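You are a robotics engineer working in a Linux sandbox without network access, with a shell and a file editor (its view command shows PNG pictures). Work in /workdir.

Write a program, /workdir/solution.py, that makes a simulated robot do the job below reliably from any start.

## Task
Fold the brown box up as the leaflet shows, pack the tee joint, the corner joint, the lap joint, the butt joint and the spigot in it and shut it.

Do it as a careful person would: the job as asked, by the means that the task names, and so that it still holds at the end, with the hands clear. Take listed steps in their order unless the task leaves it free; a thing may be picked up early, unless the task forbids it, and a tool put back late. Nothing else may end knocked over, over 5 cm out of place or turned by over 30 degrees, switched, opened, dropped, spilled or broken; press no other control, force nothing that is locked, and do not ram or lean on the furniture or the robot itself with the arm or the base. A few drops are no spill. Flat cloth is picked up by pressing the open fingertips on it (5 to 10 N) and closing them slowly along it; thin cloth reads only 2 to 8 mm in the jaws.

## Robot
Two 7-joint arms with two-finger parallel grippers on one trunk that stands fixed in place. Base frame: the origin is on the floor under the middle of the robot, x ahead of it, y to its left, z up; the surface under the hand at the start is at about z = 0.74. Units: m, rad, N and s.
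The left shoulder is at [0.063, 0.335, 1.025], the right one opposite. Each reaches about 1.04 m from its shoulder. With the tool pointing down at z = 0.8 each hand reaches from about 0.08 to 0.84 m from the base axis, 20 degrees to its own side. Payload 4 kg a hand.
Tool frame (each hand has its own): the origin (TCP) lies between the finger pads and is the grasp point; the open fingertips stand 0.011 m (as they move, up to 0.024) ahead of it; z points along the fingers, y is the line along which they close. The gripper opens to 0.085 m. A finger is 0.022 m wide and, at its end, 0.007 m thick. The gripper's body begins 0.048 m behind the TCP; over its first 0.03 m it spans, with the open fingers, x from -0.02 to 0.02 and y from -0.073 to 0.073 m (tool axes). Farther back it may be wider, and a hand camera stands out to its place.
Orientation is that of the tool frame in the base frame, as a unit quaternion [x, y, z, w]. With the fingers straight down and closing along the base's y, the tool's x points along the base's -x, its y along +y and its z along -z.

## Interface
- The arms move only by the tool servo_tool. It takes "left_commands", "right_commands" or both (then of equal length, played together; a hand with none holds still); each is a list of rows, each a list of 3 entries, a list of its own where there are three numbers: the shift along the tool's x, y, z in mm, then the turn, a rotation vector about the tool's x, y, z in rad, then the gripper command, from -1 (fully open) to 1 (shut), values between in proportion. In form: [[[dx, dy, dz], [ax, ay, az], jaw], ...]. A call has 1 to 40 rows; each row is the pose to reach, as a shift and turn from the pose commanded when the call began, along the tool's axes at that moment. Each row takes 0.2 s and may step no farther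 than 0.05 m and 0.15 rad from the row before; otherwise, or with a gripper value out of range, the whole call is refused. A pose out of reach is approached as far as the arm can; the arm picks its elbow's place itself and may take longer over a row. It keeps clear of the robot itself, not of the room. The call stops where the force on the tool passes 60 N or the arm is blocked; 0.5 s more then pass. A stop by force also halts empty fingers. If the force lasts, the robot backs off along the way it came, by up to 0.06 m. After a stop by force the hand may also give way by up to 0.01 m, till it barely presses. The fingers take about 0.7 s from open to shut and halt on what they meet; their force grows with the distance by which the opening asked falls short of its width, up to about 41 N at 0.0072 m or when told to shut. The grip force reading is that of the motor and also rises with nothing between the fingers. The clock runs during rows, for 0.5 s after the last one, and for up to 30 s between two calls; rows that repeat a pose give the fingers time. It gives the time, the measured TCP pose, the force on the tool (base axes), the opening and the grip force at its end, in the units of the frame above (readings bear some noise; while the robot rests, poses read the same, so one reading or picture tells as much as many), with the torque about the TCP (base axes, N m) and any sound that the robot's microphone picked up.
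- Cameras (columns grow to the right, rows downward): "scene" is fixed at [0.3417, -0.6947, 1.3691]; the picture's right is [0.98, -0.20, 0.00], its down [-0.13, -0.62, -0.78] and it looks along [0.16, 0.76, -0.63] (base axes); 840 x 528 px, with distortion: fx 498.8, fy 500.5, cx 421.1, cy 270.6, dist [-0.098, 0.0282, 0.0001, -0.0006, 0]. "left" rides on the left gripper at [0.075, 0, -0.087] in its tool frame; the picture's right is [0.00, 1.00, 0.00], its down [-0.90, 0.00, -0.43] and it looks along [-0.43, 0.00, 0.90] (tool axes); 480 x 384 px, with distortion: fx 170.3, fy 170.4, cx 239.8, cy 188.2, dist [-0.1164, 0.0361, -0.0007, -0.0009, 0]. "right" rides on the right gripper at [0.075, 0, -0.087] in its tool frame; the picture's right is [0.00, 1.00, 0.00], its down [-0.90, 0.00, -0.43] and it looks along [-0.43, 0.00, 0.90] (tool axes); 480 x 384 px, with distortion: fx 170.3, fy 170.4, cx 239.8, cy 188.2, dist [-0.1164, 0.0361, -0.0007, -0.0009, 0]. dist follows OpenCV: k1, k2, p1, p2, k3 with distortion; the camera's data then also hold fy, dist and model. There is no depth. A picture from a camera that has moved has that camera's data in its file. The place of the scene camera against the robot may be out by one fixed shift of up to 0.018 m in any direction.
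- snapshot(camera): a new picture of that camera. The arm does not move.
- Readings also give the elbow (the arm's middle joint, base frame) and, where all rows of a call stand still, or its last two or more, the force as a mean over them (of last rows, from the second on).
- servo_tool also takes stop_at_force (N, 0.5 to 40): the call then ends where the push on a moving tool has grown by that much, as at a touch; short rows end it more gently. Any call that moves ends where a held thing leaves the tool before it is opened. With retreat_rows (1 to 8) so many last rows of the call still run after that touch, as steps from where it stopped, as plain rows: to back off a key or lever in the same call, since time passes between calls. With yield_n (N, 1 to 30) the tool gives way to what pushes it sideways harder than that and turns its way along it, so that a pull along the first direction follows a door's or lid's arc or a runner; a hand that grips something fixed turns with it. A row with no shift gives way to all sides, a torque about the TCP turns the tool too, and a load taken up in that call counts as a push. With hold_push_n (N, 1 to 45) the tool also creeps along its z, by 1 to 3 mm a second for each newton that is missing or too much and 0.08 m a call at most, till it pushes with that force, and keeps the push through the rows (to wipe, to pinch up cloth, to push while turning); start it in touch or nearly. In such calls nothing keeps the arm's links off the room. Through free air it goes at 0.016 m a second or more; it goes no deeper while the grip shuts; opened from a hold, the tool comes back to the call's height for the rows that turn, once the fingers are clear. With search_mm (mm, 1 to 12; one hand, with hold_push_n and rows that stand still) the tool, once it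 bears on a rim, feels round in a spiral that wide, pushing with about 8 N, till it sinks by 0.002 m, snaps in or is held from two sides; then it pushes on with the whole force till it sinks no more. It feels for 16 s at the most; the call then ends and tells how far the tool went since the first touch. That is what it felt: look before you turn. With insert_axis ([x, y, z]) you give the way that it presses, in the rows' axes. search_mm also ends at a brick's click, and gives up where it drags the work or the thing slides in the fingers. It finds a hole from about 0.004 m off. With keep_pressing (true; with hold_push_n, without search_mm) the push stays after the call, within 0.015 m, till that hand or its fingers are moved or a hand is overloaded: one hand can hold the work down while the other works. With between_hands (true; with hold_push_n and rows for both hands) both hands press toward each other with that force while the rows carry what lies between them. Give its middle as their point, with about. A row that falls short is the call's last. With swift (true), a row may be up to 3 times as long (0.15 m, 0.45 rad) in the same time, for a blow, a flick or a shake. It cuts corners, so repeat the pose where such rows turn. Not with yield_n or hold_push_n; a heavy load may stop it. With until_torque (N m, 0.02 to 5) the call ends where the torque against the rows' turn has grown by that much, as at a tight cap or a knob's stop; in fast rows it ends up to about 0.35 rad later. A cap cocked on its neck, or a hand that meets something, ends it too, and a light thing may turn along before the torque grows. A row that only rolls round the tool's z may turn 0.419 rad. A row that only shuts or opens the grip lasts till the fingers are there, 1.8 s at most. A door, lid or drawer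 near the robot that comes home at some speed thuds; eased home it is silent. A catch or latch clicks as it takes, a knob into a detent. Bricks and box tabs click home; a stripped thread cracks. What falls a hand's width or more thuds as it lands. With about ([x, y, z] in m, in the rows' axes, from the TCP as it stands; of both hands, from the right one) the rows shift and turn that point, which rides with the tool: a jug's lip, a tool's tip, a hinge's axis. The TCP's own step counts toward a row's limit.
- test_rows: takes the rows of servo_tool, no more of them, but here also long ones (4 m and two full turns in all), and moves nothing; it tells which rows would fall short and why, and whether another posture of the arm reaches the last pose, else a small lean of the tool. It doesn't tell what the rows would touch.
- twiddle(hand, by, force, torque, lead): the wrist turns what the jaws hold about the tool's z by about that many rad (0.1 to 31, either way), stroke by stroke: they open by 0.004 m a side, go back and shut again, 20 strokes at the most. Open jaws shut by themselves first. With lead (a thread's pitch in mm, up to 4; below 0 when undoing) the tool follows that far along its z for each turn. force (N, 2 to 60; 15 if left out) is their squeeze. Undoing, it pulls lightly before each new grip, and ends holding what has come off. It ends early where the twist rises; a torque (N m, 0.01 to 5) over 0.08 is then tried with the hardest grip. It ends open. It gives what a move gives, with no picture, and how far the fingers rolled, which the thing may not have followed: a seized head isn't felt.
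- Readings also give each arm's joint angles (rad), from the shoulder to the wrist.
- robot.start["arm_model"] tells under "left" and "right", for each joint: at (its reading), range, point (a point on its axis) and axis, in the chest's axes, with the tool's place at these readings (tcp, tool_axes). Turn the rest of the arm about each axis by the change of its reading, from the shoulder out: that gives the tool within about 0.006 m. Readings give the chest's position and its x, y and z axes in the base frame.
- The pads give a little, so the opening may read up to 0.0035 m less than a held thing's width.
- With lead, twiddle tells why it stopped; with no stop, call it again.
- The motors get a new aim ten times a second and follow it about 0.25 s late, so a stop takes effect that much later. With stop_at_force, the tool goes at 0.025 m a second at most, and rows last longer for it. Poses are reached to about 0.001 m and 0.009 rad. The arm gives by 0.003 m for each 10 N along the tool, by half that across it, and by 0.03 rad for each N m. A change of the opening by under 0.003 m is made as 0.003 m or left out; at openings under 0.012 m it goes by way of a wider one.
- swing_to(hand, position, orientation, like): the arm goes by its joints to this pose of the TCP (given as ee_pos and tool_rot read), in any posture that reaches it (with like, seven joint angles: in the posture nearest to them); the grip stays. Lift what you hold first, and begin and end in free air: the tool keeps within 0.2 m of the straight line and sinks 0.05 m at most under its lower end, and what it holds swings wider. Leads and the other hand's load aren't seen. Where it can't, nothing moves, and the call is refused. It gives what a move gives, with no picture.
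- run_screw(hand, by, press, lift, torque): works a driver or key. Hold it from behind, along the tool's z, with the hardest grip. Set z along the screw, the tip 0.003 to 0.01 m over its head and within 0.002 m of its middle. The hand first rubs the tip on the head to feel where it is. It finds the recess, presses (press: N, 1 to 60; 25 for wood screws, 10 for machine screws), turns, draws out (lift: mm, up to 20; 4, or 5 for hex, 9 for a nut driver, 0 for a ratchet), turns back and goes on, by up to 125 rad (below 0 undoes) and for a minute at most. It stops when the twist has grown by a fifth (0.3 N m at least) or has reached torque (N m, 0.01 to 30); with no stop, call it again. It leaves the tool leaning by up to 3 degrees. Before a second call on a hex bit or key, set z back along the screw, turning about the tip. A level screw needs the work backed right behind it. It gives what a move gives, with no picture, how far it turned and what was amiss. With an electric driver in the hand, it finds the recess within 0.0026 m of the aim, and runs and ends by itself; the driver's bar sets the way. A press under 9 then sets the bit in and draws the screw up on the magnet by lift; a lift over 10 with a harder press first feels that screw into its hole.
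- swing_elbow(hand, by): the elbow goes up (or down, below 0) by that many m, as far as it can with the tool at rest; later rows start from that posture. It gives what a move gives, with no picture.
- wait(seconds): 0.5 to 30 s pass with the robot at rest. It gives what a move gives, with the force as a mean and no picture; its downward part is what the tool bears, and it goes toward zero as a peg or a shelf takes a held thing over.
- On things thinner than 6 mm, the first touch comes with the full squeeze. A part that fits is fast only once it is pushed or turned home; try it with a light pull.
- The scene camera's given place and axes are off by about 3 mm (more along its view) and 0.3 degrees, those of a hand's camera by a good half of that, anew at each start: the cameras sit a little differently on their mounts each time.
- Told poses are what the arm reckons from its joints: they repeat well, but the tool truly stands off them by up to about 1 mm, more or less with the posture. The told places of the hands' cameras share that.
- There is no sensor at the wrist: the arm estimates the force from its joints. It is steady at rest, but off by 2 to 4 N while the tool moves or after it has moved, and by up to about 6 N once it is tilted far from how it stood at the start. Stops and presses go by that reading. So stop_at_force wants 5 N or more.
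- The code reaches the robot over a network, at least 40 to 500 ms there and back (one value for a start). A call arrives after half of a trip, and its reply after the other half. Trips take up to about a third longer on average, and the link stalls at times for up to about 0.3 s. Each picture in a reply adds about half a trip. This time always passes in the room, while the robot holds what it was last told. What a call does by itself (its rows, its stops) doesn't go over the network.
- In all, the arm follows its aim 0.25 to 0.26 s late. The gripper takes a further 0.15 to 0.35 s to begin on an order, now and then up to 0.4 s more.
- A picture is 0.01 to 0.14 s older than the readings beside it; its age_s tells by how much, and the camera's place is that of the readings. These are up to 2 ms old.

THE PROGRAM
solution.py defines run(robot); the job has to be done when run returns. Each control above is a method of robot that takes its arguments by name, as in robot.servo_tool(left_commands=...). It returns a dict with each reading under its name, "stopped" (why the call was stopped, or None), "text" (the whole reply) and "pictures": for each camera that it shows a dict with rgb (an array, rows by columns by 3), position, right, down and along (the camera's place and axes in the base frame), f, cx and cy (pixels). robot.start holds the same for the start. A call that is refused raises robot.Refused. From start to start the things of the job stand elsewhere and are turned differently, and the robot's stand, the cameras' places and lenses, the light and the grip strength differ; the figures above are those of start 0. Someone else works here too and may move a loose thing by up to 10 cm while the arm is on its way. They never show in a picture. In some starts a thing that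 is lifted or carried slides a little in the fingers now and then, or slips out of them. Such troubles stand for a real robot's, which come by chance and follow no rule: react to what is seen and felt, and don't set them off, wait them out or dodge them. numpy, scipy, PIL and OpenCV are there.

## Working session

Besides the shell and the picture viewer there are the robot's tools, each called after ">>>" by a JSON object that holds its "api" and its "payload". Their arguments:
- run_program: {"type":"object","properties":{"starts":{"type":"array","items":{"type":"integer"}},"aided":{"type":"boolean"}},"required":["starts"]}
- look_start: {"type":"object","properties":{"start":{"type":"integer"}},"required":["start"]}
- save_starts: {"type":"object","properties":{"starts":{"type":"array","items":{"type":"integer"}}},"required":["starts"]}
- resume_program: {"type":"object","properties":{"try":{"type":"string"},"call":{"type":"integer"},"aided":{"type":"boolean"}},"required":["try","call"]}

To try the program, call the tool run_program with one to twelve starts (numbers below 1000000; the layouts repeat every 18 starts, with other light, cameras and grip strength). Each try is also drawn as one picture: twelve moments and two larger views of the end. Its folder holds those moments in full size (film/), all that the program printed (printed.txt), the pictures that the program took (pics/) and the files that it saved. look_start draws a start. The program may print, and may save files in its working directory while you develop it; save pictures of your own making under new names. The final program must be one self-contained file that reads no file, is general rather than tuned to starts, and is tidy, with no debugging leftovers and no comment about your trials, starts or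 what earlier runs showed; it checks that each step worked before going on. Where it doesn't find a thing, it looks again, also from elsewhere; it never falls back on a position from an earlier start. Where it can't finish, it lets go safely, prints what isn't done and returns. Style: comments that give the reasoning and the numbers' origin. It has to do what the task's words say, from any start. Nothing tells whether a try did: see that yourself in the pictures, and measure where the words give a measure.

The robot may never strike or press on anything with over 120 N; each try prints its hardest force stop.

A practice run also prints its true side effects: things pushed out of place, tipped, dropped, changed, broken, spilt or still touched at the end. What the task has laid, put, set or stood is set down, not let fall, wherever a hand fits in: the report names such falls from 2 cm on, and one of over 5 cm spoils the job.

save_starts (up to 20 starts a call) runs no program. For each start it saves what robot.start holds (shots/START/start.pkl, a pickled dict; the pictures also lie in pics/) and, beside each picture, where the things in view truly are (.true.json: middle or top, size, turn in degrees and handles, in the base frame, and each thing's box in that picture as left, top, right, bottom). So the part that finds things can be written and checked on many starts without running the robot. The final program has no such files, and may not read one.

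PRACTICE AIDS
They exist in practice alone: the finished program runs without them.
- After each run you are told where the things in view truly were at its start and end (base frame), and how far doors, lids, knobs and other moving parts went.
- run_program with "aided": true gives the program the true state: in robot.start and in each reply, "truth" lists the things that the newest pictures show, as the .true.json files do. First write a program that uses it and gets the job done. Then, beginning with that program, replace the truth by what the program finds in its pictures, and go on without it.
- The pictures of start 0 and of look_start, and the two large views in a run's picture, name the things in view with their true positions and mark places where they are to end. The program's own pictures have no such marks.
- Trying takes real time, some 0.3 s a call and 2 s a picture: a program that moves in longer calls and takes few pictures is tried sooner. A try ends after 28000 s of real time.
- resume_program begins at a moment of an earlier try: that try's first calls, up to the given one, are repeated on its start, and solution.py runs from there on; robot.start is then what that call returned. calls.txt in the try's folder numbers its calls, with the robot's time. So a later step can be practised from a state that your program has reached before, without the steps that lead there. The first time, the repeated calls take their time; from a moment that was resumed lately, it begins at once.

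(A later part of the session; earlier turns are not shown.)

>>> {"api": "run_program", "payload": {"starts": [201,212,214,215,218,224], "aided": true}}

```text
start 201: the program ran to its end; ended at 818 s after 339 calls; force stops 0; side effects: none; picture: runs/089_start201/film.png
truly, at the start (base frame, m): brown box middle [0.551, -0.069, 0.741], turned -139.0 degrees; tee joint middle [0.514, 0.184, 0.75], turned -69.0 degrees; brown box inside top [0.552, -0.07, 0.743], turned -139.0 degrees; corner joint middle [0.562, 0.364, 0.75], turned 178.0 degrees; lap joint middle [0.64, 0.183, 0.748], turned -103.0 degrees; butt joint middle [0.491, -0.397, 0.747], turned 158.0 degrees; spigot middle [0.46, -0.313, 0.75], turned 127.0 degrees; brown box left front ear middle [0.583, 0.087, 0.741], turned to -0.0 degrees (shut 90.0, open 0.0); brown box inner wall middle [0.454, 0.045, 0.741], turned to -0.0 degrees (shut 90.0, open 0.0); brown box wall top middle [0.471, 0.025, 0.741], turned to -0.0 degrees (shut 90.0, open 0.0); brown box front wall middle [0.489, 0.004, 0.741], turned to -0.0 degrees (shut 90.0, open 0.0); brown box left side middle [0.647, 0.013, 0.741], turned to 0.0 degrees (shut 90.0, open 0.0); brown box right back ear middle [0.518, -0.223, 0.741], turned to 0.0 degrees (shut 90.0, open 0.0); brown box right side middle [0.456, -0.15, 0.741], turned to 0.0 degrees (shut 90.0, open 0.0); brown box right lid wing middle [0.587, -0.287, 0.741], turned to 0.0 degrees (shut 90.0, open 0.0); brown box back wall middle [0.614, -0.141, 0.741], turned to -0.0 degrees (shut 90.0, open 0.0)
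truly, at the end (base frame, m): brown box left side middle [0.47, 0.038, 0.766], turned to 91.4 degrees (shut 90.0, open 0.0); brown box right side middle [0.465, -0.164, 0.766], turned to 91.4 degrees (shut 90.0, open 0.0); brown box lid middle [0.474, -0.063, 0.786], turned to 95.2 degrees (shut 90.0, open 0.0); brown box wall top middle [0.399, -0.061, 0.79], turned to 86.1 degrees (shut 90.0, open 0.0); brown box back wall middle [0.54, -0.065, 0.766], turned to 87.6 degrees (shut 90.0, open 0.0); brown box inner wall middle [0.402, -0.061, 0.766], turned to 94.5 degrees (shut 90.0, open 0.0); brown box lid flap middle [0.407, -0.062, 0.763], turned to 82.8 degrees (shut 90.0, open 0.0); brown box front wall middle [0.396, -0.061, 0.766], turned to 89.5 degrees (shut 90.0, open 0.0)
truly, parts that move: brown box left front ear turns from 90 (shut) to 0 (open) degrees: -0 at the start, -58.2 to 172 on the way, 89.6 at the end; brown box inner wall turns from 90 (shut) to 0 (open) degrees: -0 at the start, -1 to 135.3 on the way, 94.5 at the end; brown box wall top turns from 90 (shut) to 0 (open) degrees: -0 at the start, -0.3 to 95.1 on the way, 86.1 at the end; brown box front wall turns from 90 (shut) to 0 (open) degrees: -0 at the start, -0.5 to 90.7 on the way, 89.5 at the end; brown box left side turns from 90 (shut) to 0 (open) degrees: 0 at the start, 0 to 154.5 on the way, 91.4 at the end; brown box right back ear turns from 90 (shut) to 0 (open) degrees: 0 at the start, -63 to 171.3 on the way, 89.5 at the end; brown box right side turns from 90 (shut) to 0 (open) degrees: 0 at the start, 0 to 156 on the way, 91.4 at the end; brown box right lid wing turns from 90 (shut) to 0 (open) degrees: 0 at the start, 0 to 160 on the way, 95 at the end
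  STOP 114 stopped in row 4 (right hand): the held thing left the tool; the commanded pose is now the measured one
  STOP 325 stopped in row 6 (left hand): the held thing left the tool; the commanded pose is now the measured one

start 212: the program ran to its end; ended at 846 s after 344 calls; force stops 0; side effects: none; picture: runs/089_start212/film.png
truly, at the start (base frame, m): brown box middle [0.578, -0.008, 0.741], turned -173.0 degrees; tee joint middle [0.452, 0.393, 0.75], turned 24.0 degrees; brown box inside top [0.578, -0.009, 0.743], turned -173.0 degrees; corner joint middle [0.422, 0.314, 0.75], turned -174.0 degrees; lap joint middle [0.67, 0.331, 0.748], turned 171.0 degrees; butt joint middle [0.648, -0.369, 0.747], turned 52.0 degrees; spigot middle [0.438, -0.251, 0.75], turned -126.0 degrees; brown box right lid wing middle [0.487, -0.21, 0.741], turned to 0.0 degrees (shut 90.0, open 0.0); brown box right back ear middle [0.465, -0.118, 0.741], turned to 0.0 degrees (shut 90.0, open 0.0); brown box lid middle [0.601, -0.193, 0.741], turned to 0.0 degrees (shut 90.0, open 0.0); brown box back wall middle [0.59, -0.103, 0.741], turned to -0.0 degrees (shut 90.0, open 0.0); brown box lid flap middle [0.612, -0.278, 0.741], turned to 0.0 degrees (shut 90.0, open 0.0); brown box right side middle [0.453, -0.023, 0.741], turned to 0.0 degrees (shut 90.0, open 0.0); brown box inner wall middle [0.559, 0.141, 0.741], turned to -0.0 degrees (shut 90.0, open 0.0); brown box left lid wing middle [0.716, -0.181, 0.741], turned to 0.0 degrees (shut 90.0, open 0.0); brown box wall top middle [0.562, 0.114, 0.741], turned to -0.0 degrees (shut 90.0, open 0.0)
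truly, at the end (base frame, m): brown box right lid wing middle [0.422, -0.158, 0.769], turned to 95.3 degrees (shut 90.0, open 0.0); brown box left lid wing middle [0.422, 0.033, 0.769], turned to 93.4 degrees (shut 90.0, open 0.0); brown box right side middle [0.417, -0.163, 0.766], turned to 91.4 degrees (shut 90.0, open 0.0); brown box left side middle [0.417, 0.038, 0.766], turned to 91.3 degrees (shut 90.0, open 0.0); brown box lid middle [0.424, -0.063, 0.787], turned to 94.8 degrees (shut 90.0, open 0.0); brown box wall top middle [0.348, -0.063, 0.79], turned to 87.2 degrees (shut 90.0, open 0.0); brown box inner wall middle [0.352, -0.063, 0.766], turned to 93.3 degrees (shut 90.0, open 0.0); brown box back wall middle [0.49, -0.062, 0.766], turned to 87.5 degrees (shut 90.0, open 0.0); brown box front wall middle [0.345, -0.063, 0.766], turned to 89.5 degrees (shut 90.0, open 0.0)
truly, parts that move: brown box right lid wing turns from 90 (shut) to 0 (open) degrees: 0 at the start, 0 to 160.4 on the way, 95.3 at the end; brown box right back ear turns from 90 (shut) to 0 (open) degrees: 0 at the start, -68 to 172 on the way, 89.5 at the end; brown box lid turns from 90 (shut) to 0 (open) degrees: 0 at the start, -0.4 to 94.8 on the way, 94.8 at the end; brown box back wall turns from 90 (shut) to 0 (open) degrees: -0 at the start, -0.2 to 90.5 on the way, 87.5 at the end; brown box lid flap turns from 90 (shut) to 0 (open) degrees: 0 at the start, 0 to 110.8 on the way, 83.3 at the end; brown box right side turns from 90 (shut) to 0 (open) degrees: 0 at the start, -0.1 to 157.5 on the way, 91.4 at the end; brown box inner wall turns from 90 (shut) to 0 (open) degrees: -0 at the start, -1 to 131.9 on the way, 93.3 at the end; brown box left lid wing turns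 from 90 (shut) to 0 (open) degrees: 0 at the start, 0 to 157.3 on the way, 93.4 at the end
While making room: a sample is no longer where it was
  STOP 120 stopped in row 4 (right hand): the held thing left the tool; the commanded pose is now the measured one
  STOP 330 stopped in row 6 (left hand): the held thing left the tool; the commanded pose is now the measured one

start 214: the program ran to its end; ended at 890 s after 337 calls; force stops 0; side effects: none; picture: runs/089_start214/film.png
truly, at the start (base frame, m): brown box middle [0.579, -0.003, 0.741], turned 173.0 degrees; tee joint middle [0.548, 0.305, 0.75], turned -78.0 degrees; brown box inside top [0.579, -0.004, 0.743], turned 173.0 degrees; corner joint middle [0.282, 0.068, 0.75], turned -150.0 degrees; lap joint middle [0.403, 0.178, 0.748], turned 69.0 degrees; butt joint middle [0.583, -0.38, 0.747], turned -137.0 degrees; spigot middle [0.346, -0.392, 0.75], turned 131.0 degrees; brown box right front ear middle [0.466, 0.11, 0.741], turned to -0.0 degrees (shut 90.0, open 0.0); brown box inner wall middle [0.597, 0.146, 0.741], turned to -0.0 degrees (shut 90.0, open 0.0); brown box wall top middle [0.594, 0.12, 0.741], turned to -0.0 degrees (shut 90.0, open 0.0); brown box lid middle [0.556, -0.187, 0.741], turned to 0.0 degrees (shut 90.0, open 0.0); brown box right lid wing middle [0.441, -0.176, 0.741], turned to 0.0 degrees (shut 90.0, open 0.0); brown box lid flap middle [0.545, -0.273, 0.741], turned to 0.0 degrees (shut 90.0, open 0.0); brown box front wall middle [0.59, 0.092, 0.741], turned to -0.0 degrees (shut 90.0, open 0.0); brown box back wall middle [0.567, -0.098, 0.741], turned to -0.0 degrees (shut 90.0, open 0.0); brown box right back ear middle [0.443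, -0.082, 0.741], turned to 0.0 degrees (shut 90.0, open 0.0)
truly, at the end (base frame, m): brown box left side middle [0.39, 0.041, 0.766], turned to 91.4 degrees (shut 90.0, open 0.0); brown box right side middle [0.392, -0.161, 0.766], turned to 91.4 degrees (shut 90.0, open 0.0); brown box lid middle [0.398, -0.06, 0.786], turned to 95.0 degrees (shut 90.0, open 0.0); brown box wall top middle [0.322, -0.06, 0.79], turned to 87.5 degrees (shut 90.0, open 0.0); brown box inner wall middle [0.326, -0.06, 0.766], turned to 93.1 degrees (shut 90.0, open 0.0); brown box back wall middle [0.463, -0.06, 0.766], turned to 87.6 degrees (shut 90.0, open 0.0); brown box lid flap middle [0.33, -0.06, 0.764], turned to 83.0 degrees (shut 90.0, open 0.0); brown box front wall middle [0.319, -0.06, 0.766], turned to 89.5 degrees (shut 90.0, open 0.0); leaflet middle [0.829, -0.205, 0.873], turned -92.0 degrees
truly, parts that move: brown box right front ear turns from 90 (shut) to 0 (open) degrees: -0 at the start, -61.2 to 172 on the way, 89.6 at the end; brown box inner wall turns from 90 (shut) to 0 (open) degrees: -0 at the start, -0.1 to 135.6 on the way, 93.1 at the end; brown box wall top turns from 90 (shut) to 0 (open) degrees: -0 at the start, -0.3 to 95.2 on the way, 87.5 at the end; brown box lid turns from 90 (shut) to 0 (open) degrees: 0 at the start, -0.4 to 95 on the way, 95 at the end; brown box right lid wing turns from 90 (shut) to 0 (open) degrees: 0 at the start, 0 to 157.6 on the way, 93.7 at the end; brown box lid flap turns from 90 (shut) to 0 (open) degrees: 0 at the start, 0 to 109.5 on the way, 83 at the end; brown box front wall turns from 90 (shut) to 0 (open) degrees: -0 at the start, -0.4 to 90.7 on the way, 89.5 at the end; brown box back wall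 turns from 90 (shut) to 0 (open) degrees: -0 at the start, -0.2 to 90.5 on the way, 87.6 at the end
  STOP 323 stopped in row 6 (left hand): the held thing left the tool; the commanded pose is now the measured one

start 215: the program ran to its end; ended at 838 s after 309 calls; force stops 0; side effects: none; picture: runs/089_start215/film.png
truly, at the start (base frame, m): brown box middle [0.518, -0.052, 0.741], turned -76.0 degrees; tee joint middle [0.481, 0.307, 0.75], turned -178.0 degrees; brown box inside top [0.52, -0.051, 0.743], turned -76.0 degrees; corner joint middle [0.4, 0.209, 0.75], turned 152.0 degrees; lap joint middle [0.677, 0.231, 0.748], turned -16.0 degrees; butt joint middle [0.483, -0.319, 0.747], turned 116.0 degrees; spigot middle [0.672, -0.237, 0.75], turned -49.0 degrees; brown box right front ear middle [0.453, -0.197, 0.741], turned to -0.0 degrees (shut 90.0, open 0.0); brown box right side middle [0.548, -0.174, 0.741], turned to 0.0 degrees (shut 90.0, open 0.0); brown box right back ear middle [0.641, -0.151, 0.741], turned to 0.0 degrees (shut 90.0, open 0.0); brown box left side middle [0.489, 0.07, 0.741], turned to 0.0 degrees (shut 90.0, open 0.0); brown box front wall middle [0.425, -0.074, 0.741], turned to -0.0 degrees (shut 90.0, open 0.0); brown box left back ear middle [0.581, 0.093, 0.741], turned to 0.0 degrees (shut 90.0, open 0.0); brown box wall top middle [0.399, -0.081, 0.741], turned to -0.0 degrees (shut 90.0, open 0.0); brown box inner wall middle [0.373, -0.087, 0.741], turned to -0.0 degrees (shut 90.0, open 0.0); brown box left front ear middle [0.394, 0.047, 0.741], turned to -0.0 degrees (shut 90.0, open 0.0)
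truly, at the end (base frame, m): brown box right lid wing middle [0.426, -0.156, 0.769], turned to 94.7 degrees (shut 90.0, open 0.0); brown box right side middle [0.421, -0.162, 0.766], turned to 91.4 degrees (shut 90.0, open 0.0); brown box left side middle [0.42, 0.04, 0.766], turned to 91.4 degrees (shut 90.0, open 0.0); brown box lid middle [0.427, -0.061, 0.787], turned to 94.8 degrees (shut 90.0, open 0.0); brown box wall top middle [0.352, -0.061, 0.79], turned to 86.7 degrees (shut 90.0, open 0.0); brown box inner wall middle [0.355, -0.061, 0.766], turned to 93.8 degrees (shut 90.0, open 0.0); brown box lid flap middle [0.359, -0.061, 0.764], turned to 83.3 degrees (shut 90.0, open 0.0); brown box back wall middle [0.493, -0.061, 0.766], turned to 87.5 degrees (shut 90.0, open 0.0); brown box front wall middle [0.348, -0.061, 0.766], turned to 89.5 degrees (shut 90.0, open 0.0)
truly, parts that move: brown box right front ear turns from 90 (shut) to 0 (open) degrees: -0 at the start, -62.1 to 172 on the way, 89.6 at the end; brown box right side turns from 90 (shut) to 0 (open) degrees: 0 at the start, -0.1 to 155.7 on the way, 91.4 at the end; brown box right back ear turns from 90 (shut) to 0 (open) degrees: 0 at the start, -62.1 to 172 on the way, 89.5 at the end; brown box left side turns from 90 (shut) to 0 (open) degrees: 0 at the start, -0.1 to 155.7 on the way, 91.4 at the end; brown box front wall turns from 90 (shut) to 0 (open) degrees: -0 at the start, -0.4 to 90.7 on the way, 89.5 at the end; brown box left back ear turns from 90 (shut) to 0 (open) degrees: 0 at the start, -62.1 to 172 on the way, 89.5 at the end; brown box wall top turns from 90 (shut) to 0 (open) degrees: -0 at the start, -0.3 to 95.3 on the way, 86.7 at the end; brown box inner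 wall turns from 90 (shut) to 0 (open) degrees: -0 at the start, -0.4 to 138.6 on the way, 93.8 at the end
  STOP 84 stopped in row 4 (right hand): the held thing left the tool; the commanded pose is now the measured one

start 218: the program ran to its end; ended at 772 s after 340 calls; force stops 0; side effects: none; picture: runs/089_start218/film.png
truly, at the start (base frame, m): brown box middle [0.386, 0.041, 0.741], turned -94.0 degrees; tee joint middle [0.655, 0.288, 0.75], turned -60.0 degrees; brown box inside top [0.387, 0.041, 0.743], turned -94.0 degrees; corner joint middle [0.447, 0.286, 0.75], turned -15.0 degrees; lap joint middle [0.371, 0.241, 0.748], turned 162.0 degrees; butt joint middle [0.419, -0.331, 0.747], turned -32.0 degrees; spigot middle [0.339, -0.24, 0.75], turned 102.0 degrees; brown box right back ear middle [0.471, -0.091, 0.741], turned to 0.0 degrees (shut 90.0, open 0.0); brown box right lid wing middle [0.566, -0.088, 0.741], turned to 0.0 degrees (shut 90.0, open 0.0); brown box right side middle [0.376, -0.084, 0.741], turned to 0.0 degrees (shut 90.0, open 0.0); brown box lid middle [0.571, 0.027, 0.741], turned to -0.0 degrees (shut 90.0, open 0.0); brown box back wall middle [0.481, 0.034, 0.741], turned to -0.0 degrees (shut 90.0, open 0.0); brown box left back ear middle [0.49, 0.159, 0.741], turned to 0.0 degrees (shut 90.0, open 0.0); brown box lid flap middle [0.657, 0.021, 0.741], turned to 0.0 degrees (shut 90.0, open 0.0); brown box left side middle [0.395, 0.167, 0.741], turned to 0.0 degrees (shut 90.0, open 0.0); brown box left lid wing middle [0.583, 0.142, 0.741], turned to 0.0 degrees (shut 90.0, open 0.0)
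truly, at the end (base frame, m): brown box left side middle [0.393, 0.043, 0.766], turned to 91.5 degrees (shut 90.0, open 0.0); brown box right side middle [0.394, -0.159, 0.766], turned to 91.4 degrees (shut 90.0, open 0.0); brown box lid middle [0.401, -0.058, 0.786], turned to 95.1 degrees (shut 90.0, open 0.0); brown box wall top middle [0.325, -0.058, 0.79], turned to 88.0 degrees (shut 90.0, open 0.0); brown box inner wall middle [0.328, -0.058, 0.766], turned to 92.5 degrees (shut 90.0, open 0.0); brown box lid flap middle [0.333, -0.058, 0.763], turned to 82.9 degrees (shut 90.0, open 0.0); brown box back wall middle [0.466, -0.058, 0.766], turned to 87.6 degrees (shut 90.0, open 0.0); brown box front wall middle [0.322, -0.058, 0.766], turned to 89.5 degrees (shut 90.0, open 0.0)
truly, parts that move: brown box right back ear turns from 90 (shut) to 0 (open) degrees: 0 at the start, -56.5 to 172 on the way, 89.5 at the end; brown box right lid wing turns from 90 (shut) to 0 (open) degrees: 0 at the start, 0 to 158.8 on the way, 94.2 at the end; brown box right side turns from 90 (shut) to 0 (open) degrees: 0 at the start, -0.1 to 154 on the way, 91.4 at the end; brown box lid turns from 90 (shut) to 0 (open) degrees: -0 at the start, -0.4 to 95.1 on the way, 95.1 at the end; brown box back wall turns from 90 (shut) to 0 (open) degrees: -0 at the start, -0.1 to 90.5 on the way, 87.6 at the end; brown box left back ear turns from 90 (shut) to 0 (open) degrees: 0 at the start, -66.6 to 171.9 on the way, 89.5 at the end; brown box lid flap turns from 90 (shut) to 0 (open) degrees: 0 at the start, 0 to 110.3 on the way, 82.9 at the end; brown box left side turns from 90 (shut) to 0 (open) degrees: 0 at the start, -0.1 to 157.1 on the way, 91.5 at the end
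  STOP 37 stopped in row 4 (left hand): the held thing left the tool; the commanded pose is now the measured one
While making room: the sample has slipped out

start 224: the program ran to its end; ended at 765 s after 328 calls; force stops 0; side effects: none; picture: runs/089_start224/film.png
truly, at the start (base frame, m): brown box middle [0.472, -0.032, 0.741], turned -119.0 degrees; tee joint middle [0.478, 0.214, 0.75], turned -78.0 degrees; brown box inside top [0.474, -0.033, 0.743], turned -119.0 degrees; corner joint middle [0.376, 0.202, 0.75], turned -99.0 degrees; lap joint middle [0.5, 0.308, 0.748], turned 108.0 degrees; butt joint middle [0.553, -0.269, 0.747], turned 73.0 degrees; spigot middle [0.436, -0.293, 0.75], turned -21.0 degrees; brown box right back ear middle [0.494, -0.188, 0.741], turned to 0.0 degrees (shut 90.0, open 0.0); brown box right lid wing middle [0.58, -0.226, 0.741], turned to 0.0 degrees (shut 90.0, open 0.0); brown box right side middle [0.411, -0.142, 0.741], turned to 0.0 degrees (shut 90.0, open 0.0); brown box left front ear middle [0.449, 0.125, 0.741], turned to -0.0 degrees (shut 90.0, open 0.0); brown box back wall middle [0.556, -0.079, 0.741], turned to -0.0 degrees (shut 90.0, open 0.0); brown box lid middle [0.635, -0.124, 0.741], turned to 0.0 degrees (shut 90.0, open 0.0); brown box left side middle [0.534, 0.077, 0.741], turned to 0.0 degrees (shut 90.0, open 0.0); brown box right front ear middle [0.326, -0.094, 0.741], turned to -0.0 degrees (shut 90.0, open 0.0); brown box lid flap middle [0.709, -0.166, 0.741], turned to 0.0 degrees (shut 90.0, open 0.0)
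truly, at the end (base frame, m): brown box left side middle [0.395, 0.042, 0.766], turned to 91.4 degrees (shut 90.0, open 0.0); brown box right side middle [0.393, -0.159, 0.766], turned to 91.4 degrees (shut 90.0, open 0.0); brown box lid middle [0.401, -0.059, 0.786], turned to 95.1 degrees (shut 90.0, open 0.0); brown box wall top middle [0.325, -0.058, 0.79], turned to 87.5 degrees (shut 90.0, open 0.0); brown box inner wall middle [0.328, -0.058, 0.766], turned to 93.0 degrees (shut 90.0, open 0.0); brown box lid flap middle [0.333, -0.058, 0.764], turned to 83.0 degrees (shut 90.0, open 0.0); brown box back wall middle [0.466, -0.059, 0.766], turned to 87.6 degrees (shut 90.0, open 0.0); brown box front wall middle [0.322, -0.058, 0.766], turned to 89.5 degrees (shut 90.0, open 0.0)
truly, parts that move: brown box right back ear turns from 90 (shut) to 0 (open) degrees: 0 at the start, -61.2 to 172 on the way, 89.5 at the end; brown box right lid wing turns from 90 (shut) to 0 (open) degrees: 0 at the start, -0.1 to 157.1 on the way, 93.2 at the end; brown box right side turns from 90 (shut) to 0 (open) degrees: 0 at the start, -0.1 to 155.4 on the way, 91.4 at the end; brown box left front ear turns from 90 (shut) to 0 (open) degrees: -0 at the start, -63.9 to 171.7 on the way, 89.6 at the end; brown box back wall turns from 90 (shut) to 0 (open) degrees: -0 at the start, -0.3 to 90.5 on the way, 87.6 at the end; brown box lid turns from 90 (shut) to 0 (open) degrees: 0 at the start, -0.4 to 95.1 on the way, 95.1 at the end; brown box left side turns from 90 (shut) to 0 (open) degrees: 0 at the start, -0.1 to 156.2 on the way, 91.4 at the end; brown box right front ear turns from 90 (shut) to 0 (open) degrees: -0 at the start, -61.3 to 172 on the way, 89.6 at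 the end
```

```bash
cd /workdir; cat src/c_motion.py src/d_folding.py
```

```text
# --------------------------------------------------------------------------------------
# Moving
# --------------------------------------------------------------------------------------

# A pose is the array [x, y, z, yaw, lean toward x, lean toward y, gap] of the TCP in the
# base frame. Such poses can be blended, and a yaw keeps count of the wrist's turns.

def tool_axes(pose):
    return turn(-pose[5], pose[4]) @ turn(z=pose[3]) @ np.diag([1.0, -1, -1])


def moved(pose, x=0.0, y=0.0, z=0.0):
    return pose + [x, y, z, 0, 0, 0, 0]


def with_gap(pose, gap):
    return np.array([*pose[:6], gap])


class Arms:
    """Moves the two hands along lists of poses and keeps their latest readings."""

    STIFFNESS = 2.1     # N for each mm that a hand is told to go below what it bears on

    def __init__(self, robot):
        self.robot, self.reply, self.clicks = robot, robot.start, 0
        self.table = 740.0
        self.aim = {}

    def take(self, reply):
        self.reply = reply
        self.clicks += str(reply.get('heard', '')).count('click')

    def go_home(self):
        """Put each arm in the one posture whose joints have room for all the folds."""
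        for hand in (*SIDE, *SIDE):     # an arm that was in the other's way has gone by the second round
            if hand not in self.aim:
                home = np.array([430, -SIDE[hand] * 220, self.table + 260, SIDE[hand] * 90, 0, 0, self.width(hand)])
                try:
                    self.take(self.robot.swing_to(
                        hand=hand, position=(home[:3] / 1000).tolist(),
                        orientation=Rotation.from_matrix(tool_axes(home)).as_quat().tolist(),
                        like=[-0.2, 0.55, -0.85, 1.5, 0.42, 1.3, 0.9]))
                except self.robot.Refused:
                    continue
                if not self.reply['stopped']:
                    self.aim[hand] = home
        if len(self.aim) < 2:
            raise Unfinished('the arms cannot get to their working posture')

    def width(self, hand):
        return self.reply[hand + '_gripper_width'] * 1000

    def force(self, hand):
        return np.array(self.reply[hand + '_contact_force'])

    def pose(self, hand):
        """The measured pose, with the gap that was asked for."""
        axes = Rotation.from_quat(self.reply[hand + '_tool_rot']).as_matrix()
        up, aim = -axes[:, 2], self.aim[hand]
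        lean = up[:2] * math.degrees(math.acos(min(up[2], 1))) / max(math.hypot(*up[:2]), 1e-9)
        x, y, _ = turn(-lean[1], lean[0]).T @ axes[:, 0]
        yaw = aim[3] + wrap(math.degrees(math.atan2(y, x)) - aim[3])
        return np.array([*np.array(self.reply[hand + '_ee_pos']) * 1000, yaw, *lean, aim[6]])

    def miss(self, hand):
        """How far what the hand touches keeps it from its aim; finer than the force reading."""
        return (self.pose(hand) - self.aim[hand])[:3]

    def divide(self, hand, way, step):
        """Poses no more than `step` mm and 8 degrees apart, to keep within a row's limits."""
        poses = []
        for start, end in zip([self.aim[hand], *way], way):
            change = end - start
            count = math.ceil(max(np.linalg.norm(change[:3]) / step, np.linalg.norm(change[3:6]) / 8, 1) - 1e-6)
            poses += [with_gap(start + change * k / count, end[6]) for k in range(1, count + 1)]
        return poses

    def row(self, hand, pose):
        axes = tool_axes(self.aim[hand])
        return [(axes.T @ (pose - self.aim[hand])[:3]).tolist(),
                Rotation.from_matrix(axes.T @ tool_axes(pose)).as_rotvec().tolist(),
                float(np.clip(1 - 2 * pose[6] / 85, -1, 1))]

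    def go(self, ways, step=45, touch=None, carrying=None):
        """Follow a list of poses with each hand named; `step` mm take 0.2 s.

        With `touch` (N) the move ends at a touch, and tells whether it did. `carrying` names
        a hand whose load must stay in it. Any other stop is a Hitch.
        """
        ways = {hand: self.divide(hand, way, step) for hand, way in ways.items()}
        for _ in range(12):         # far more calls than the longest move takes
            count = min(max(map(len, ways.values())), 40)
            if not count:
                return False
            meant = {hand: (ways.get(hand) or [self.aim[hand]]) for hand in SIDE}
            meant = {hand: way + way[-1:] * (count - len(way)) for hand, way in meant.items()}
            rows = {hand + '_commands': [self.row(hand, pose) for pose in meant[hand][:count]] for hand in ways}
            self.take(self.robot.servo_tool(**rows, **({'stop_at_force': touch} if touch else {})))
            stop = self.reply['stopped']
            for hand in SIDE:
                # A stop drops the aims of both hands: the robot goes on from where it got to.
                self.aim[hand] = meant[hand][count - 1]
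                if stop or any(key.startswith(hand + ' hand out of reach') for key in self.reply):
                    if not stop and np.linalg.norm(self.miss(hand)) > 15:
                        self.aim[hand] = self.pose(hand)
                        raise Hitch(f'the {hand} hand cannot reach its aim')
                    self.aim[hand] = self.pose(hand)
            if carrying and self.width(carrying) < 10:
                raise Hitch('the sample has slipped out')
            if not stop:
                ways = {hand: way[count:] for hand, way in ways.items()}
            elif 'held thing' in stop:      # card that shifts at a finger sets this stop off too
                row = int(stop.split()[3])
                ways = {hand: self.divide(hand, way[row - 1:], 45) for hand, way in meant.items()}
            elif touch:
                return True
            else:
                raise Hitch(stop)
        raise Hitch('the move keeps stopping')

    def above(self, hand, pose, height):
        """The pose raised to a height, and drawn in if the wrist (310 behind the TCP) would be out of reach."""
        pose = moved(pose, z=max(self.table + height - pose[2], 0))
        wrist = pose[:3] - 310 * tool_axes(pose)[:, 2]
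        away = from_shoulder(hand, wrist)
        most = math.sqrt(REACH ** 2 - (wrist[2] - 1025) ** 2)
        return moved(pose, *(away * min(most / np.linalg.norm(away) - 1, 0)))

    def travel(self, goals, height=110):
        """Straight up to a height that clears what lies between, over, and straight down."""
        self.go({hand: [self.above(hand, self.aim[hand], height), self.above(hand, goal, height), goal]
                 for hand, goal in goals.items()})

    def pressing(self, hand, pose, depth):
        """The aim with which a hand at `pose` bears straight down. Loaded from below, the
        arm also gives outward, by 0.4 of the depth."""
        away = from_shoulder(hand, pose)
        return moved(pose, *(-0.4 * depth * away / np.linalg.norm(away)), -depth)

    def wait(self, seconds):
        if seconds:
            self.take(self.robot.wait(seconds=seconds))

    def correct_aims(self):
        """With both hands in free air, drop any error that stops have left in the aims."""
        for hand in SIDE:
            if np.abs(self.pose(hand) - self.aim[hand]).max() > 1.5:
                self.aim[hand] = self.pose(hand)

    def let_go(self):
        """Set down a sample, ease any grip, and draw both hands back along their fingers."""
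        for hand in self.aim:
            width, pose = self.width(hand), self.pose(hand)
            try:
                if pose[6] == 0 and width > 17:
                    self.go({hand: [moved(pose, z=self.table + tip_ahead(width) - pose[2])]}, touch=8)
                    pose = self.pose(hand)
                if width > max(pose[6], 2):
                    pose = with_gap(pose, width + 10)
                clear = moved(pose, *(-50 * tool_axes(pose)[:, 2]))
                self.go({hand: [pose] * 5 + [clear, self.above(hand, clear, 240)]}, step=20)
            except Hitch as hitch:
                print(f'The {hand} hand is not clear: {hitch}')


VIEWS = (0, 50, -40)        # how much farther ahead the hands look from when they have to look again


class Bench:
    """The arms, and what their cameras have shown of the table and the box."""

    def __init__(self, robot):
        self.robot, self.arms = robot, Arms(robot)
        self.cameras = {hand: Camera() for hand in SIDE}
        self.plan, self.edge, self.leaflet = None, None, None
        self.box, self.folds = None, {}

    def picture(self, hand):
        return Picture(self.robot.snapshot(camera=hand)['pictures'][hand], self.cameras[hand])

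    def look_round(self, ahead):
        """Four views from each hand. The fingers hide a third of each, so the hands turn between them."""
        room, pictures = Frame(0, 0, self.arms.table, 0), []
        for cam, x, y, lean in ((-180, 430, 180, 0), (-90, 450, 200, 0), (0, 470, 150, -20), (90, 480, 110, 0)):
            self.arms.travel({hand: room.pose(hand, (s * y, x + ahead, 280), cam, (0, lean), 85)
                              for hand, s in SIDE.items()}, 240)
            pictures += [self.picture(hand) for hand in SIDE]
        return pictures

    def search(self, pictures):
        # Once its walls stand, the box looks much the same from both ends.
        headings = range(-44, 45, 4) if self.folds else range(-180, 180, 4)
        return Plan(pictures, self.arms.table).find_box(self.folds, headings)

    def map_table(self, pictures):
        self.plan = Plan(pictures, self.arms.table, corners(self.box, self.folds).values())
        self.plan.sort_out(self.box, self.folds)

    def first_survey(self):
        """Find the blank, the table's height and its limits, and calibrate the cameras on the blank."""
        for ahead in VIEWS:
            pictures = self.look_round(ahead)
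            box = self.search(pictures)
            if box:
                self.feel_table(box)
                self.box = fit_box(pictures, Frame(*box.origin[:2], self.arms.table, box.heading), {}, calibrate=True)[0]
                self.map_table(pictures)
                self.edge, self.leaflet = self.plan.limits()
                return
        raise Unfinished('the brown box is not to be seen')

    def survey(self, ahead=0):
        """Find the box, the samples and the free room anew. A raised lid can mislead the search."""
        pictures = self.look_round(ahead)
        fits = [fit_box(pictures, box, self.folds, reaches=(24, 16, 8, 4, 2))
                for box in (self.box, self.search(pictures)) if box]
        self.box = max(fits, key=lambda fit: fit[2])[0]
        self.map_table(pictures)

    def feel_table(self, box):
        """The fingertips must get within a millimetre of the table, so feel for its height."""
        middle = Frame(*box.world((0, 60, 0)), 0)
        hand = 'left' if middle.origin[1] > 0 else 'right'
        self.arms.travel({hand: middle.pose(hand, (0, 0, 25)),
                          OTHER[hand]: middle.pose(OTHER[hand], (-SIDE[hand] * 220, 0, 280), gap=85)}, 240)
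        if not self.arms.go({hand: [middle.pose(hand, (0, 0, -20))]}, touch=8):
            raise Unfinished('the table is not where it should be')
        self.arms.go({hand: [moved(self.arms.aim[hand], z=-3)] * 3})
        self.arms.table = self.arms.pose(hand)[2] - tip_ahead(0) - CARD

    def look(self, *hinges, y=40):
        """Find the box anew from both sides, level with its y, and measure these hinges."""
        for again in (False, True, True):
            if again:
                self.survey()
            middle = Frame(*self.box.world((0, y, 0)), 0)
            self.arms.travel({hand: middle.pose(hand, (s * 130, 0, 190), 90, (s * 20, 0), 85)
                              for hand, s in SIDE.items()}, 200)
            self.arms.wait(0.5)     # a picture may be older than its pose: let the hands come to rest
            self.arms.correct_aims()
            pictures = [self.picture(hand) for hand in SIDE]
            box, folds, agree, bare = self.measure(pictures, hinges)
            if agree > 60 and bare < 25:      # a true fit has 100 to 300 points on its side
                self.box, self.folds = box, folds
                return
        raise Unfinished('the box does not look as it should')

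    def measure(self, pictures, hinges):
        box, folds, agree = fit_box(pictures, self.box, hinge_angles(pictures, self.box, self.folds, hinges), hinges)
        return box, folds, agree, bare_share(pictures, box, folds)


# --------------------------------------------------------------------------------------
# Turning and sliding the box
# --------------------------------------------------------------------------------------

def work_places(bench):
    """Where the box stands for folding the tray, for creasing the lid's flaps, and for the rest.

    The hands work best 450 mm from the robot, and at the lid they are nearer their limit, so
    the box then comes closer and toward the right arm. What a finger presses on must be over
    the table, and the lid's end (292 mm) and the finger behind it must clear the leaflet.
    """
    tray = min(max(450, bench.edge + 132), bench.leaflet - 305)
    flaps = min(max(390, bench.edge + 25), bench.leaflet - 335)
    rest = max(390, bench.edge + 50)
    return [Frame(x, y, bench.arms.table, 0) for x, y in ((tray, 0), (flaps, -60), (rest, -60))]


def between(start, end, stride):
    """Frames from start to end, `stride` mm or a quarter as many degrees apart."""
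    shift, angle = end.origin - start.origin, end.heading - start.heading
    count = int(max(np.linalg.norm(shift), 4 * abs(angle)) / stride) + 1
    return [Frame(*(start.origin + shift * k / count), start.heading + angle * k / count) for k in range(count + 1)]


def turning_plan(bench):
    """The moves that bring the flat blank to the tray's place.

    The blank is too flat to grip, so two shut hands clamp it by opposite edges, across or
    along it. Both lines pass through its middle, 60 mm up the box's y. The line between the
    hands can slant only so far before one runs out of reach, so a long turn takes up to
    three moves. A move is the line's angle to the box's x, half its length, and the middle's frames.
    """
    middle, moves = Frame(*bench.box.world((0, 60, 0)), wrap(bench.box.heading)), []
    while len(moves) < 4 and (middle.heading or not moves):
        options = []
        for angle, span, limit in ((0, HALF_X + WALL, 60), (90, HALF_Y + WALL + INNER + 60, 38)):
            slant = wrap(middle.heading - angle, 180)
            short, line = slant - middle.heading, Frame(*middle.origin, slant)
            awkward = sum(not in_reach(hand, line.world((s * (span + 20), 0, 0))) for hand, s in SIDE.items())
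            heading = float(np.clip(short, -limit, limit)) - short
            options.append((abs(slant) > limit + 12, awkward, abs(heading), heading, -short, span))
        *_, heading, angle, span = min(options)
        x = min(max(450, bench.edge + 180), bench.leaflet - 270)      # the blank sweeps 245 mm round
< truncated lines 300-383 >
... cosd(angle))

    def lift(self, hold, lean=18, squeeze=15, press=18):
        """Get the fingertip under the panel's edge while the other hand holds the card down.

        No finger fits under flat card. But pressed against the edge (`squeeze` mm give
        about 20 N), the pad takes it up by friction; the edge then stays up by a finger's thickness.
        """
        arms, hand, other, depth = self.arms, self.hand, OTHER[self.hand], self.depth
        held, rise = holding(self.bench.box, other, hold, lean), 0.56 * depth
        brace = self.bench.box.axes[:2, :2] @ self.across * 4       # against the squeeze
        arms.travel({other: moved(held, z=8), hand: self.at(depth + 8, 8)})
        edge = [self.at(depth + 7, 3), self.at(depth + 6, -1.5), self.at(depth - squeeze, -1.5)]
        arms.go({other: [held, moved(arms.pressing(other, held, press), *brace)], hand: edge}, step=6)
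        if np.linalg.norm(arms.miss(hand)[:2]) > 4:     # else an earlier try has left the panel raised
            arms.go({hand: [self.at(math.sqrt(depth ** 2 - z ** 2) - squeeze, z) for z in np.arange(0.5, rise + 1, 2.4)]})
            if np.linalg.norm(arms.miss(hand)[:2]) < 4:
                raise Hitch(f'the finger has slipped off the {self.name}')
            arms.go({hand: [self.at(depth - 8, rise - 4), self.at(depth + 2, rise - 8), self.at(depth + 3, 1.5)]})

    def bend(self, top):
        under = [self.at(self.depth - 4, 1.5), self.at(self.radius, 1.5)]
        self.arms.go({self.hand: under + [self.arc(a) for a in (*range(7, 50, 7), *range(60, top, 13), top)]})

    def release(self, top, dwell):
        """Let the crease set, then follow the panel back so that it does not snap."""
        self.arms.wait(dwell)
        clear = 0.4 * top
        self.arms.go({self.hand: [self.arc(a, 1) for a in np.arange(top - 20, clear + 10, -20)]
                      + [self.arc(clear, 3), self.arc(clear, 32)]})


def fold_side(bench, hand):
    s = SIDE[hand]
    crease = Crease(bench, hand, hand + ' side', (s * HALF_X, 0), WALL)
    crease.lift((-s * 50, 0))
    crease.bend(162)
    crease.release(162, 12)


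def fold_ears(bench, hand):
    """Sweep each ear of a standing side round to the inside, nearly flat against the side.

    The back ear goes first. It tips the side out a little, which lifts the front ear over the slot in the base.
    """
    arms, box, s = bench.arms, bench.box, SIDE[hand]
    hold_down(arms, OTHER[hand], holding(box, OTHER[hand], (-s * 40, 0)), 13)
    for end in (1, -1):
        def at(x, y, z=9):
            return box.pose(hand, (s * x, end * y, z))

        arms.travel({hand: at(148, 110)}, 80)
        arms.go({hand: [at(*point) for point in ((120, 111), (100, 112), (82, 111), (68, 104), (57, 90), (52, 72),
                                                 (54, 54), (62, 40), (73, 32), (84, 29), (84, 29))]}, step=20)
        arms.go({hand: [at(70, 32), at(55, 38, 30), at(50, 40, 70)]})


def square_sides(bench):
    """Bending the ears has pushed the sides out a little: push them back just past upright."""
    def at(hand, x):
        return bench.box.pose(hand, (SIDE[hand] * x, 0, 25), touch=(-SIDE[hand] * 11, 0))

    bench.arms.travel({hand: at(hand, 125) for hand in SIDE}, 80)
    bench.arms.go({hand: [at(hand, x) for x in (110, 101, 101, 112)] for hand in SIDE}, step=8)


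def start_front(bench):
    """Crease the inner wall, pinch it, and raise the front wall by it, so that both stay half up."""
    arms, box, top = bench.arms, bench.box, HALF_Y + WALL

    def closing(z, gap):        # the outer finger stays on the upright inner wall
        return box.pose('right', (22, -top - CARD / 2, z), gap=gap, touch=(0, -gap / 2))

    def pinch(front, slope, gap=0, out=28):
        at = (22, -HALF_Y - WALL * cosd(front) - out * cosd(slope), CARD / 2 + WALL * sind(front) + out * sind(slope))
        return with_gap(box.pose('right', at, 90, (0, slope - 90), gap or CARD), gap)

    crease = Crease(bench, 'right', 'inner', (22, -top), INNER - 0.6)
    crease.lift((-15, -top - 1), lean=28, squeeze=14, press=19)
    hold_down(arms, 'left', holding_base(box), 17)
    crease.bend(125)
    arms.go({'right': [crease.arc(90)]})
    arms.go({'right': [closing(38, 34), closing(34, 26), closing(32, 18), closing(30, 10), closing(30, 6)]
             + [pinch(0, 90)] * 3})
    check_pinch(arms, 'right', 1.5, 8)
    arms.go({'right': [pinch(85 * k / 14, 90 + 2 * k) for k in range(1, 15)]})
    arms.go({'right': [pinch(60, 118), pinch(42, 115)] + [pinch(42, 115, 40)] * 3 + [pinch(42, 115, 40, 70)]})


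def front_finger(box, y, z):
    """The shut right hand at the front wall, over the right tab."""
    return box.pose('right', (52, y, z), 90, (6, 0))


def astride(box, gap, y=-73.5, z=20):
    """The left hand across the front wall, over the left tab; y is that of the outer finger's pad."""
    return box.pose('left', (-56, y, z), gap=gap, touch=(0, -gap / 2))


def roll_front(bench):
    """Stand the front wall up, roll the inner wall over the ears, and pinch the two together."""
    arms, box = bench.arms, bench.box

    def finger(*points, step=10):
        arms.go({'right': [front_finger(box, *point) for point in points]}, step)

    hold_down(arms, 'left', holding_base(box), 17)
    arms.travel({'right': front_finger(box, -165, 5)}, 130)
    finger((-128, 5), (-112, 22), (-95, 34), (-84, 40))
    # Once its crease has relaxed, a finger on the level inner wall keeps the front wall up
    # without pushing the box along, and the left hand is free.
    arms.wait(8)
    finger((-84, 50), (-80, 59), (-70, 63), (-58, 61), (-44, 55))
    if arms.miss('right')[2] > 6:
        raise Hitch('the inner wall has not rolled over')
    arms.go({'left': [arms.above('left', holding_base(box), 100), astride(box, 85, -89, 80), astride(box, 85, -89),
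                      astride(box, 85, -80), astride(box, 85)]}, step=25)
    if np.linalg.norm(arms.miss('left')) > 5:
        raise Hitch('the left hand has not got astride the walls')
    # The inner wall must slope steeply before it is pinched, or its edge would jam on the pad.
    finger((-37, 48), (-35, 40), (-37, 35), (-40, 29), (-42, 25), step=6)
    arms.go({'left': [astride(box, gap) for gap in (70, 55, 44, 36, 36)]}, step=8)
    finger((-33, 30), (-33, 56))
    arms.go({'left': [astride(box, 30, z=17), astride(box, 24, z=14)] + [with_gap(astride(box, 15, z=12), 0)] * 5}, step=8)
    check_pinch(arms, 'left', 6, 26)


def bear_on_rim(bench, force):
    """Press the inner wall down. All the force must go into it and none into the front wall, so the
    fingertip lies against its face, and the finger's shoulder, 5 mm farther up, bears on its top."""
    arms, box = bench.arms, bench.box
    if not 40 < arms.pose('right')[2] - front_finger(box, 0, 0)[2] < 51.3:      # slipped off, or above the top
        way = ((-50, 56), (-50, 52), (-64, 52), (-69, 32))
        arms.go({'right': [arms.pose('right'), *(front_finger(box, *point) for point in way)]}, step=5)
    more = np.clip((force - np.linalg.norm(arms.force('right'))) / arms.STIFFNESS, -14, 10)
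    push = box.axes @ [0, -0.2 * more, -more]       # the loaded arm gives toward the lid, off the wall
    arms.go({'right': [moved(arms.aim['right'], *push)] * 2}, step=3)


def click_front(bench):
    """Click the inner wall's tabs into the base. With the stiff, narrow rim to be folded too, that
    takes about 50 N, close to the 60 N at which the robot stops."""
    arms, pinch, wanted = bench.arms, with_gap(astride(bench.box, 10, z=12), 0), bench.arms.clicks + 2
    for _ in range(8):
        # The pinch holds the tabs over their slots, but its friction takes much of the push.
        # So the left hand bears down too, and then eases its grip.
        with contextlib.suppress(Hitch):        # a stop by force costs only the round
            arms.go({'left': [pinch] * 5})
            if arms.width('left') > 11:         # the tabs may be wedged on the base, beside the slots
                bear_on_rim(bench, 25)
            bear_on_rim(bench, 53)
            arms.go({'left': ([arms.pressing('left', pinch, 16)] * 3 + [pinch]) * 2}, step=8)
            bear_on_rim(bench, 53)
            arms.go({'left': [with_gap(pinch, 13)] * 5})
        if arms.clicks >= wanted:
            break
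        arms.wait(3)        # the rim's crease relaxes
    arms.go({'right': [arms.pose('right'), moved(arms.pose('right'), z=50)]}, step=15)
    arms.go({'left': [with_gap(pinch, 30)] * 4})


def swing_tray(bench):
    """Fold the back wall. No finger gets under the long, flat lid, so the wall is held on the table and
    the tray is swung up over it. The box then stays on its lid, which is where the lid's flaps are creased."""
    arms, box = bench.arms, bench.box

    def on_front(base, press):      # in line with the other hand, lest the box spin
        at = (0, *tray_point(base, press - HALF_Y - CARD / 2, 32))
        return box.pose('left', at, -180, (-8, base / 18 - 5), touch=(-7, 11))

    held = box.pose('right', (0, 114, CARD), 0, (8, 32), touch=(7, 11))
    arms.travel({'left': on_front(0, -8), 'right': moved(held, z=8)})
    arms.go({'right': [held, arms.pressing('right', held, 18)]}, step=6)
    # The fingertip takes the wall along by friction; 4 mm too far make about 10 N.
    arms.go({'left': [on_front(0, 0), *(on_front(base, 4) for base in range(0, 91, 3))]})
    arms.wait(10)
    arms.go({'left': [*(on_front(base, 3) for base in range(86, 51, -4)), on_front(52, -15)]})


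def crease_flap(bench):
    """The tuck flap gets only half its fold now: a hand has to bear on it to shut the lid."""
    crease = Crease(bench, 'right', 'flap', (25, HALF_Y + WALL + LID), FLAP)
    crease.lift((-30, 195), lean=22, squeeze=16, press=20)
    crease.bend(115)
    crease.release(115, 0)


def crease_wing(bench, hand):
    """The wings must stand a few degrees past upright to go down inside the sides."""
    s = SIDE[hand]
    crease = Crease(bench, hand, hand + ' wing', (s * LID_X, 200), WING + 0.5)
    crease.lift((-s * 45, 200), squeeze=14)
    crease.bend(158)
    bench.arms.go({hand: [moved(crease.arc(158), z=-3)]})
    crease.release(158, 8)


def steadying(box, back, gap):
    """The left hand on the front wall, `back` from its grip, leaning far out of the lid's way."""
    at = (-66 - back * sind(42), -68.4, 36 + back * cosd(42))
    return with_gap(box.pose('left', at, 90, (-42, 0), gap or 10), gap)


def steady_box(bench):
    arms, box = bench.arms, bench.box
    arms.travel({'left': steadying(box, 70, 26)}, 200)
    arms.go({'left': [steadying(box, 0, 26)]}, step=25)
    arms.go({'left': [steadying(box, 0, 0)] * 5 + [moved(steadying(box, 0, 0), z=-3)]})
    check_pinch(arms, 'left', 6, 14)


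def shut_lid(bench):
    """The right hand pushes the lid up and over; the left tucks the flap in and presses the lid home."""
    arms, box = bench.arms, bench.box
    start, rest = min(bench.folds['back'], 50) - 4, min(bench.folds['flap'], 62)      # as far as they spring back

    def behind_lid(back, lean, overlap=30, off=0):      # the finger's side bears on the lid's far edge
        y, z = lid_point(back, 0, LID + 1.5, 1.5) - overlap * np.array([sind(lean), cosd(lean)])
        return box.pose('right', (50, y + off, z), 0, (0, lean), touch=(0, -11))

    def on_lid(back, lid, along, lean):
        return box.pose('right', (50, *lid_point(back, lid, along, 1.5)), 0, lean, touch=(0, -11))

    def behind_box(y, z=42):
        return box.pose('right', (-15, y, z), 0, (5, 25), touch=(0, -11))

    def on_flap(lid, flap, push=0, sink=0, clear=0, gap=62):
        """The near fingertip is on the flap, 23 mm from its hinge, the far one `clear` of the lid."""
        slope = 90 + lid + flap
        y, z = lid_point(90, lid, LID) + turn(z=slope)[:2, :2] @ [23, -CARD / 2]
        tilt = math.degrees(math.asin((23 * sind(flap) + CARD / 2 * (1 - cosd(flap)) + clear) / gap)) - (90 - lid)
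        return box.pose('left', (-20, y + push, z - sink), 90, (-8, -tilt), gap, (0, -gap / 2))

    def pressing_lid(lid, y, z=55, sink=3, gap=62):
        """The near fingertip slides out over the front wall as the far one bears on the lid."""
        far = TOP + (HALF_Y - y - gap) * math.tan(math.radians(90 - lid)) - sink
        return box.pose('left', (-20, y, z), 90, (-8, -math.degrees(math.asin((far - z) / gap))), gap, (0, -gap / 2))

    steady_box(bench)
    arms.travel({'right': behind_lid(start, 4, 25, 14)}, 240)
    arms.go({'right': [behind_lid(a, np.clip(a - 40, 4, 25)) for a in np.arange(start, 66, 4)]
             + [on_lid(a, 0, 104, (0, 25)) for a in range(70, 91, 5)]
             + [on_lid(91, a, 104 + a / 8, (0.45 * a, 25 - a / 2.5)) for a in range(4, 49, 4)]})
    arms.go({'left': [steadying(box, 0, 16)] * 3 + [steadying(box, 70, 16), box.pose('left', (-150, -50, 160), 90, (-20, -8), 62),
                                                    on_flap(48, rest, 0, -14, 12)]}, step=30)
    arms.go({'left': [on_flap(48 + 4 * k, rest + (62 - rest) * k / 4, 0, min(k, 1), 12 - 2.75 * k) for k in range(5)]}, step=8)
    # Bending the flap pushes the box away, so the right hand now backs it.
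    arms.go({'right': [moved(on_lid(91, 48, 80, (20, 20)), z=15), behind_box(95, 100), behind_box(90), behind_box(73)]}, step=25)
    arms.go({'left': [on_flap(64 + k, 62 + 8 * k, 1.2 * k, 2) for k in range(1, 6) for _ in range(2)],
             'right': [behind_box(73 - 1.2 * k) for k in range(1, 6) for _ in range(2)]})
    arms.go({'left': [on_flap(a, 103, 6, 2) for a in range(70, 79)]})
    arms.go({'left': [pressing_lid(81, -57, 54), pressing_lid(83, -61), pressing_lid(85, -66), pressing_lid(86, -71),
                      pressing_lid(87, -77), pressing_lid(88, -85), pressing_lid(89, -95, sink=5),
                      pressing_lid(90, -100, sink=8)]}, step=5)
    arms.wait(10)       # the hinge of the lid has to set
    arms.go({'right': [behind_box(85), behind_box(100, 200)]}, step=10)
    arms.go({'left': [pressing_lid(90, -100, 65, -10), pressing_lid(90, -100, 150, -95)]}, step=10)


def seat_rim(bench):
    """Each pinch has let the inner wall's tabs ride up a little in their slots, so press the rim level.
    A push first brings the front wall to a known place, well inside the table's edge lest the box tip."""
    arms, front = bench.arms, -HALF_Y - CARD / 2
    box = bench.box.shifted(0, max(bench.edge + 15 - front - bench.box.origin[0], 10))

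    def finger(box, y, z):
        return box.pose('left', (0, y, z), -180, touch=(0, 11))

    on_rim = finger(box, front + 17, TOP)
    arms.travel({'left': finger(bench.box, front - 14, 30)}, 130)
    arms.go({'left': [finger(box, front, 30), finger(box, front - 6, 30), finger(box, front - 6, 60), moved(on_rim, z=9),
                      on_rim, *[arms.pressing('left', on_rim, 17)] * 5, on_rim, moved(on_rim, z=9)]}, step=6)
    bench.box = box
```

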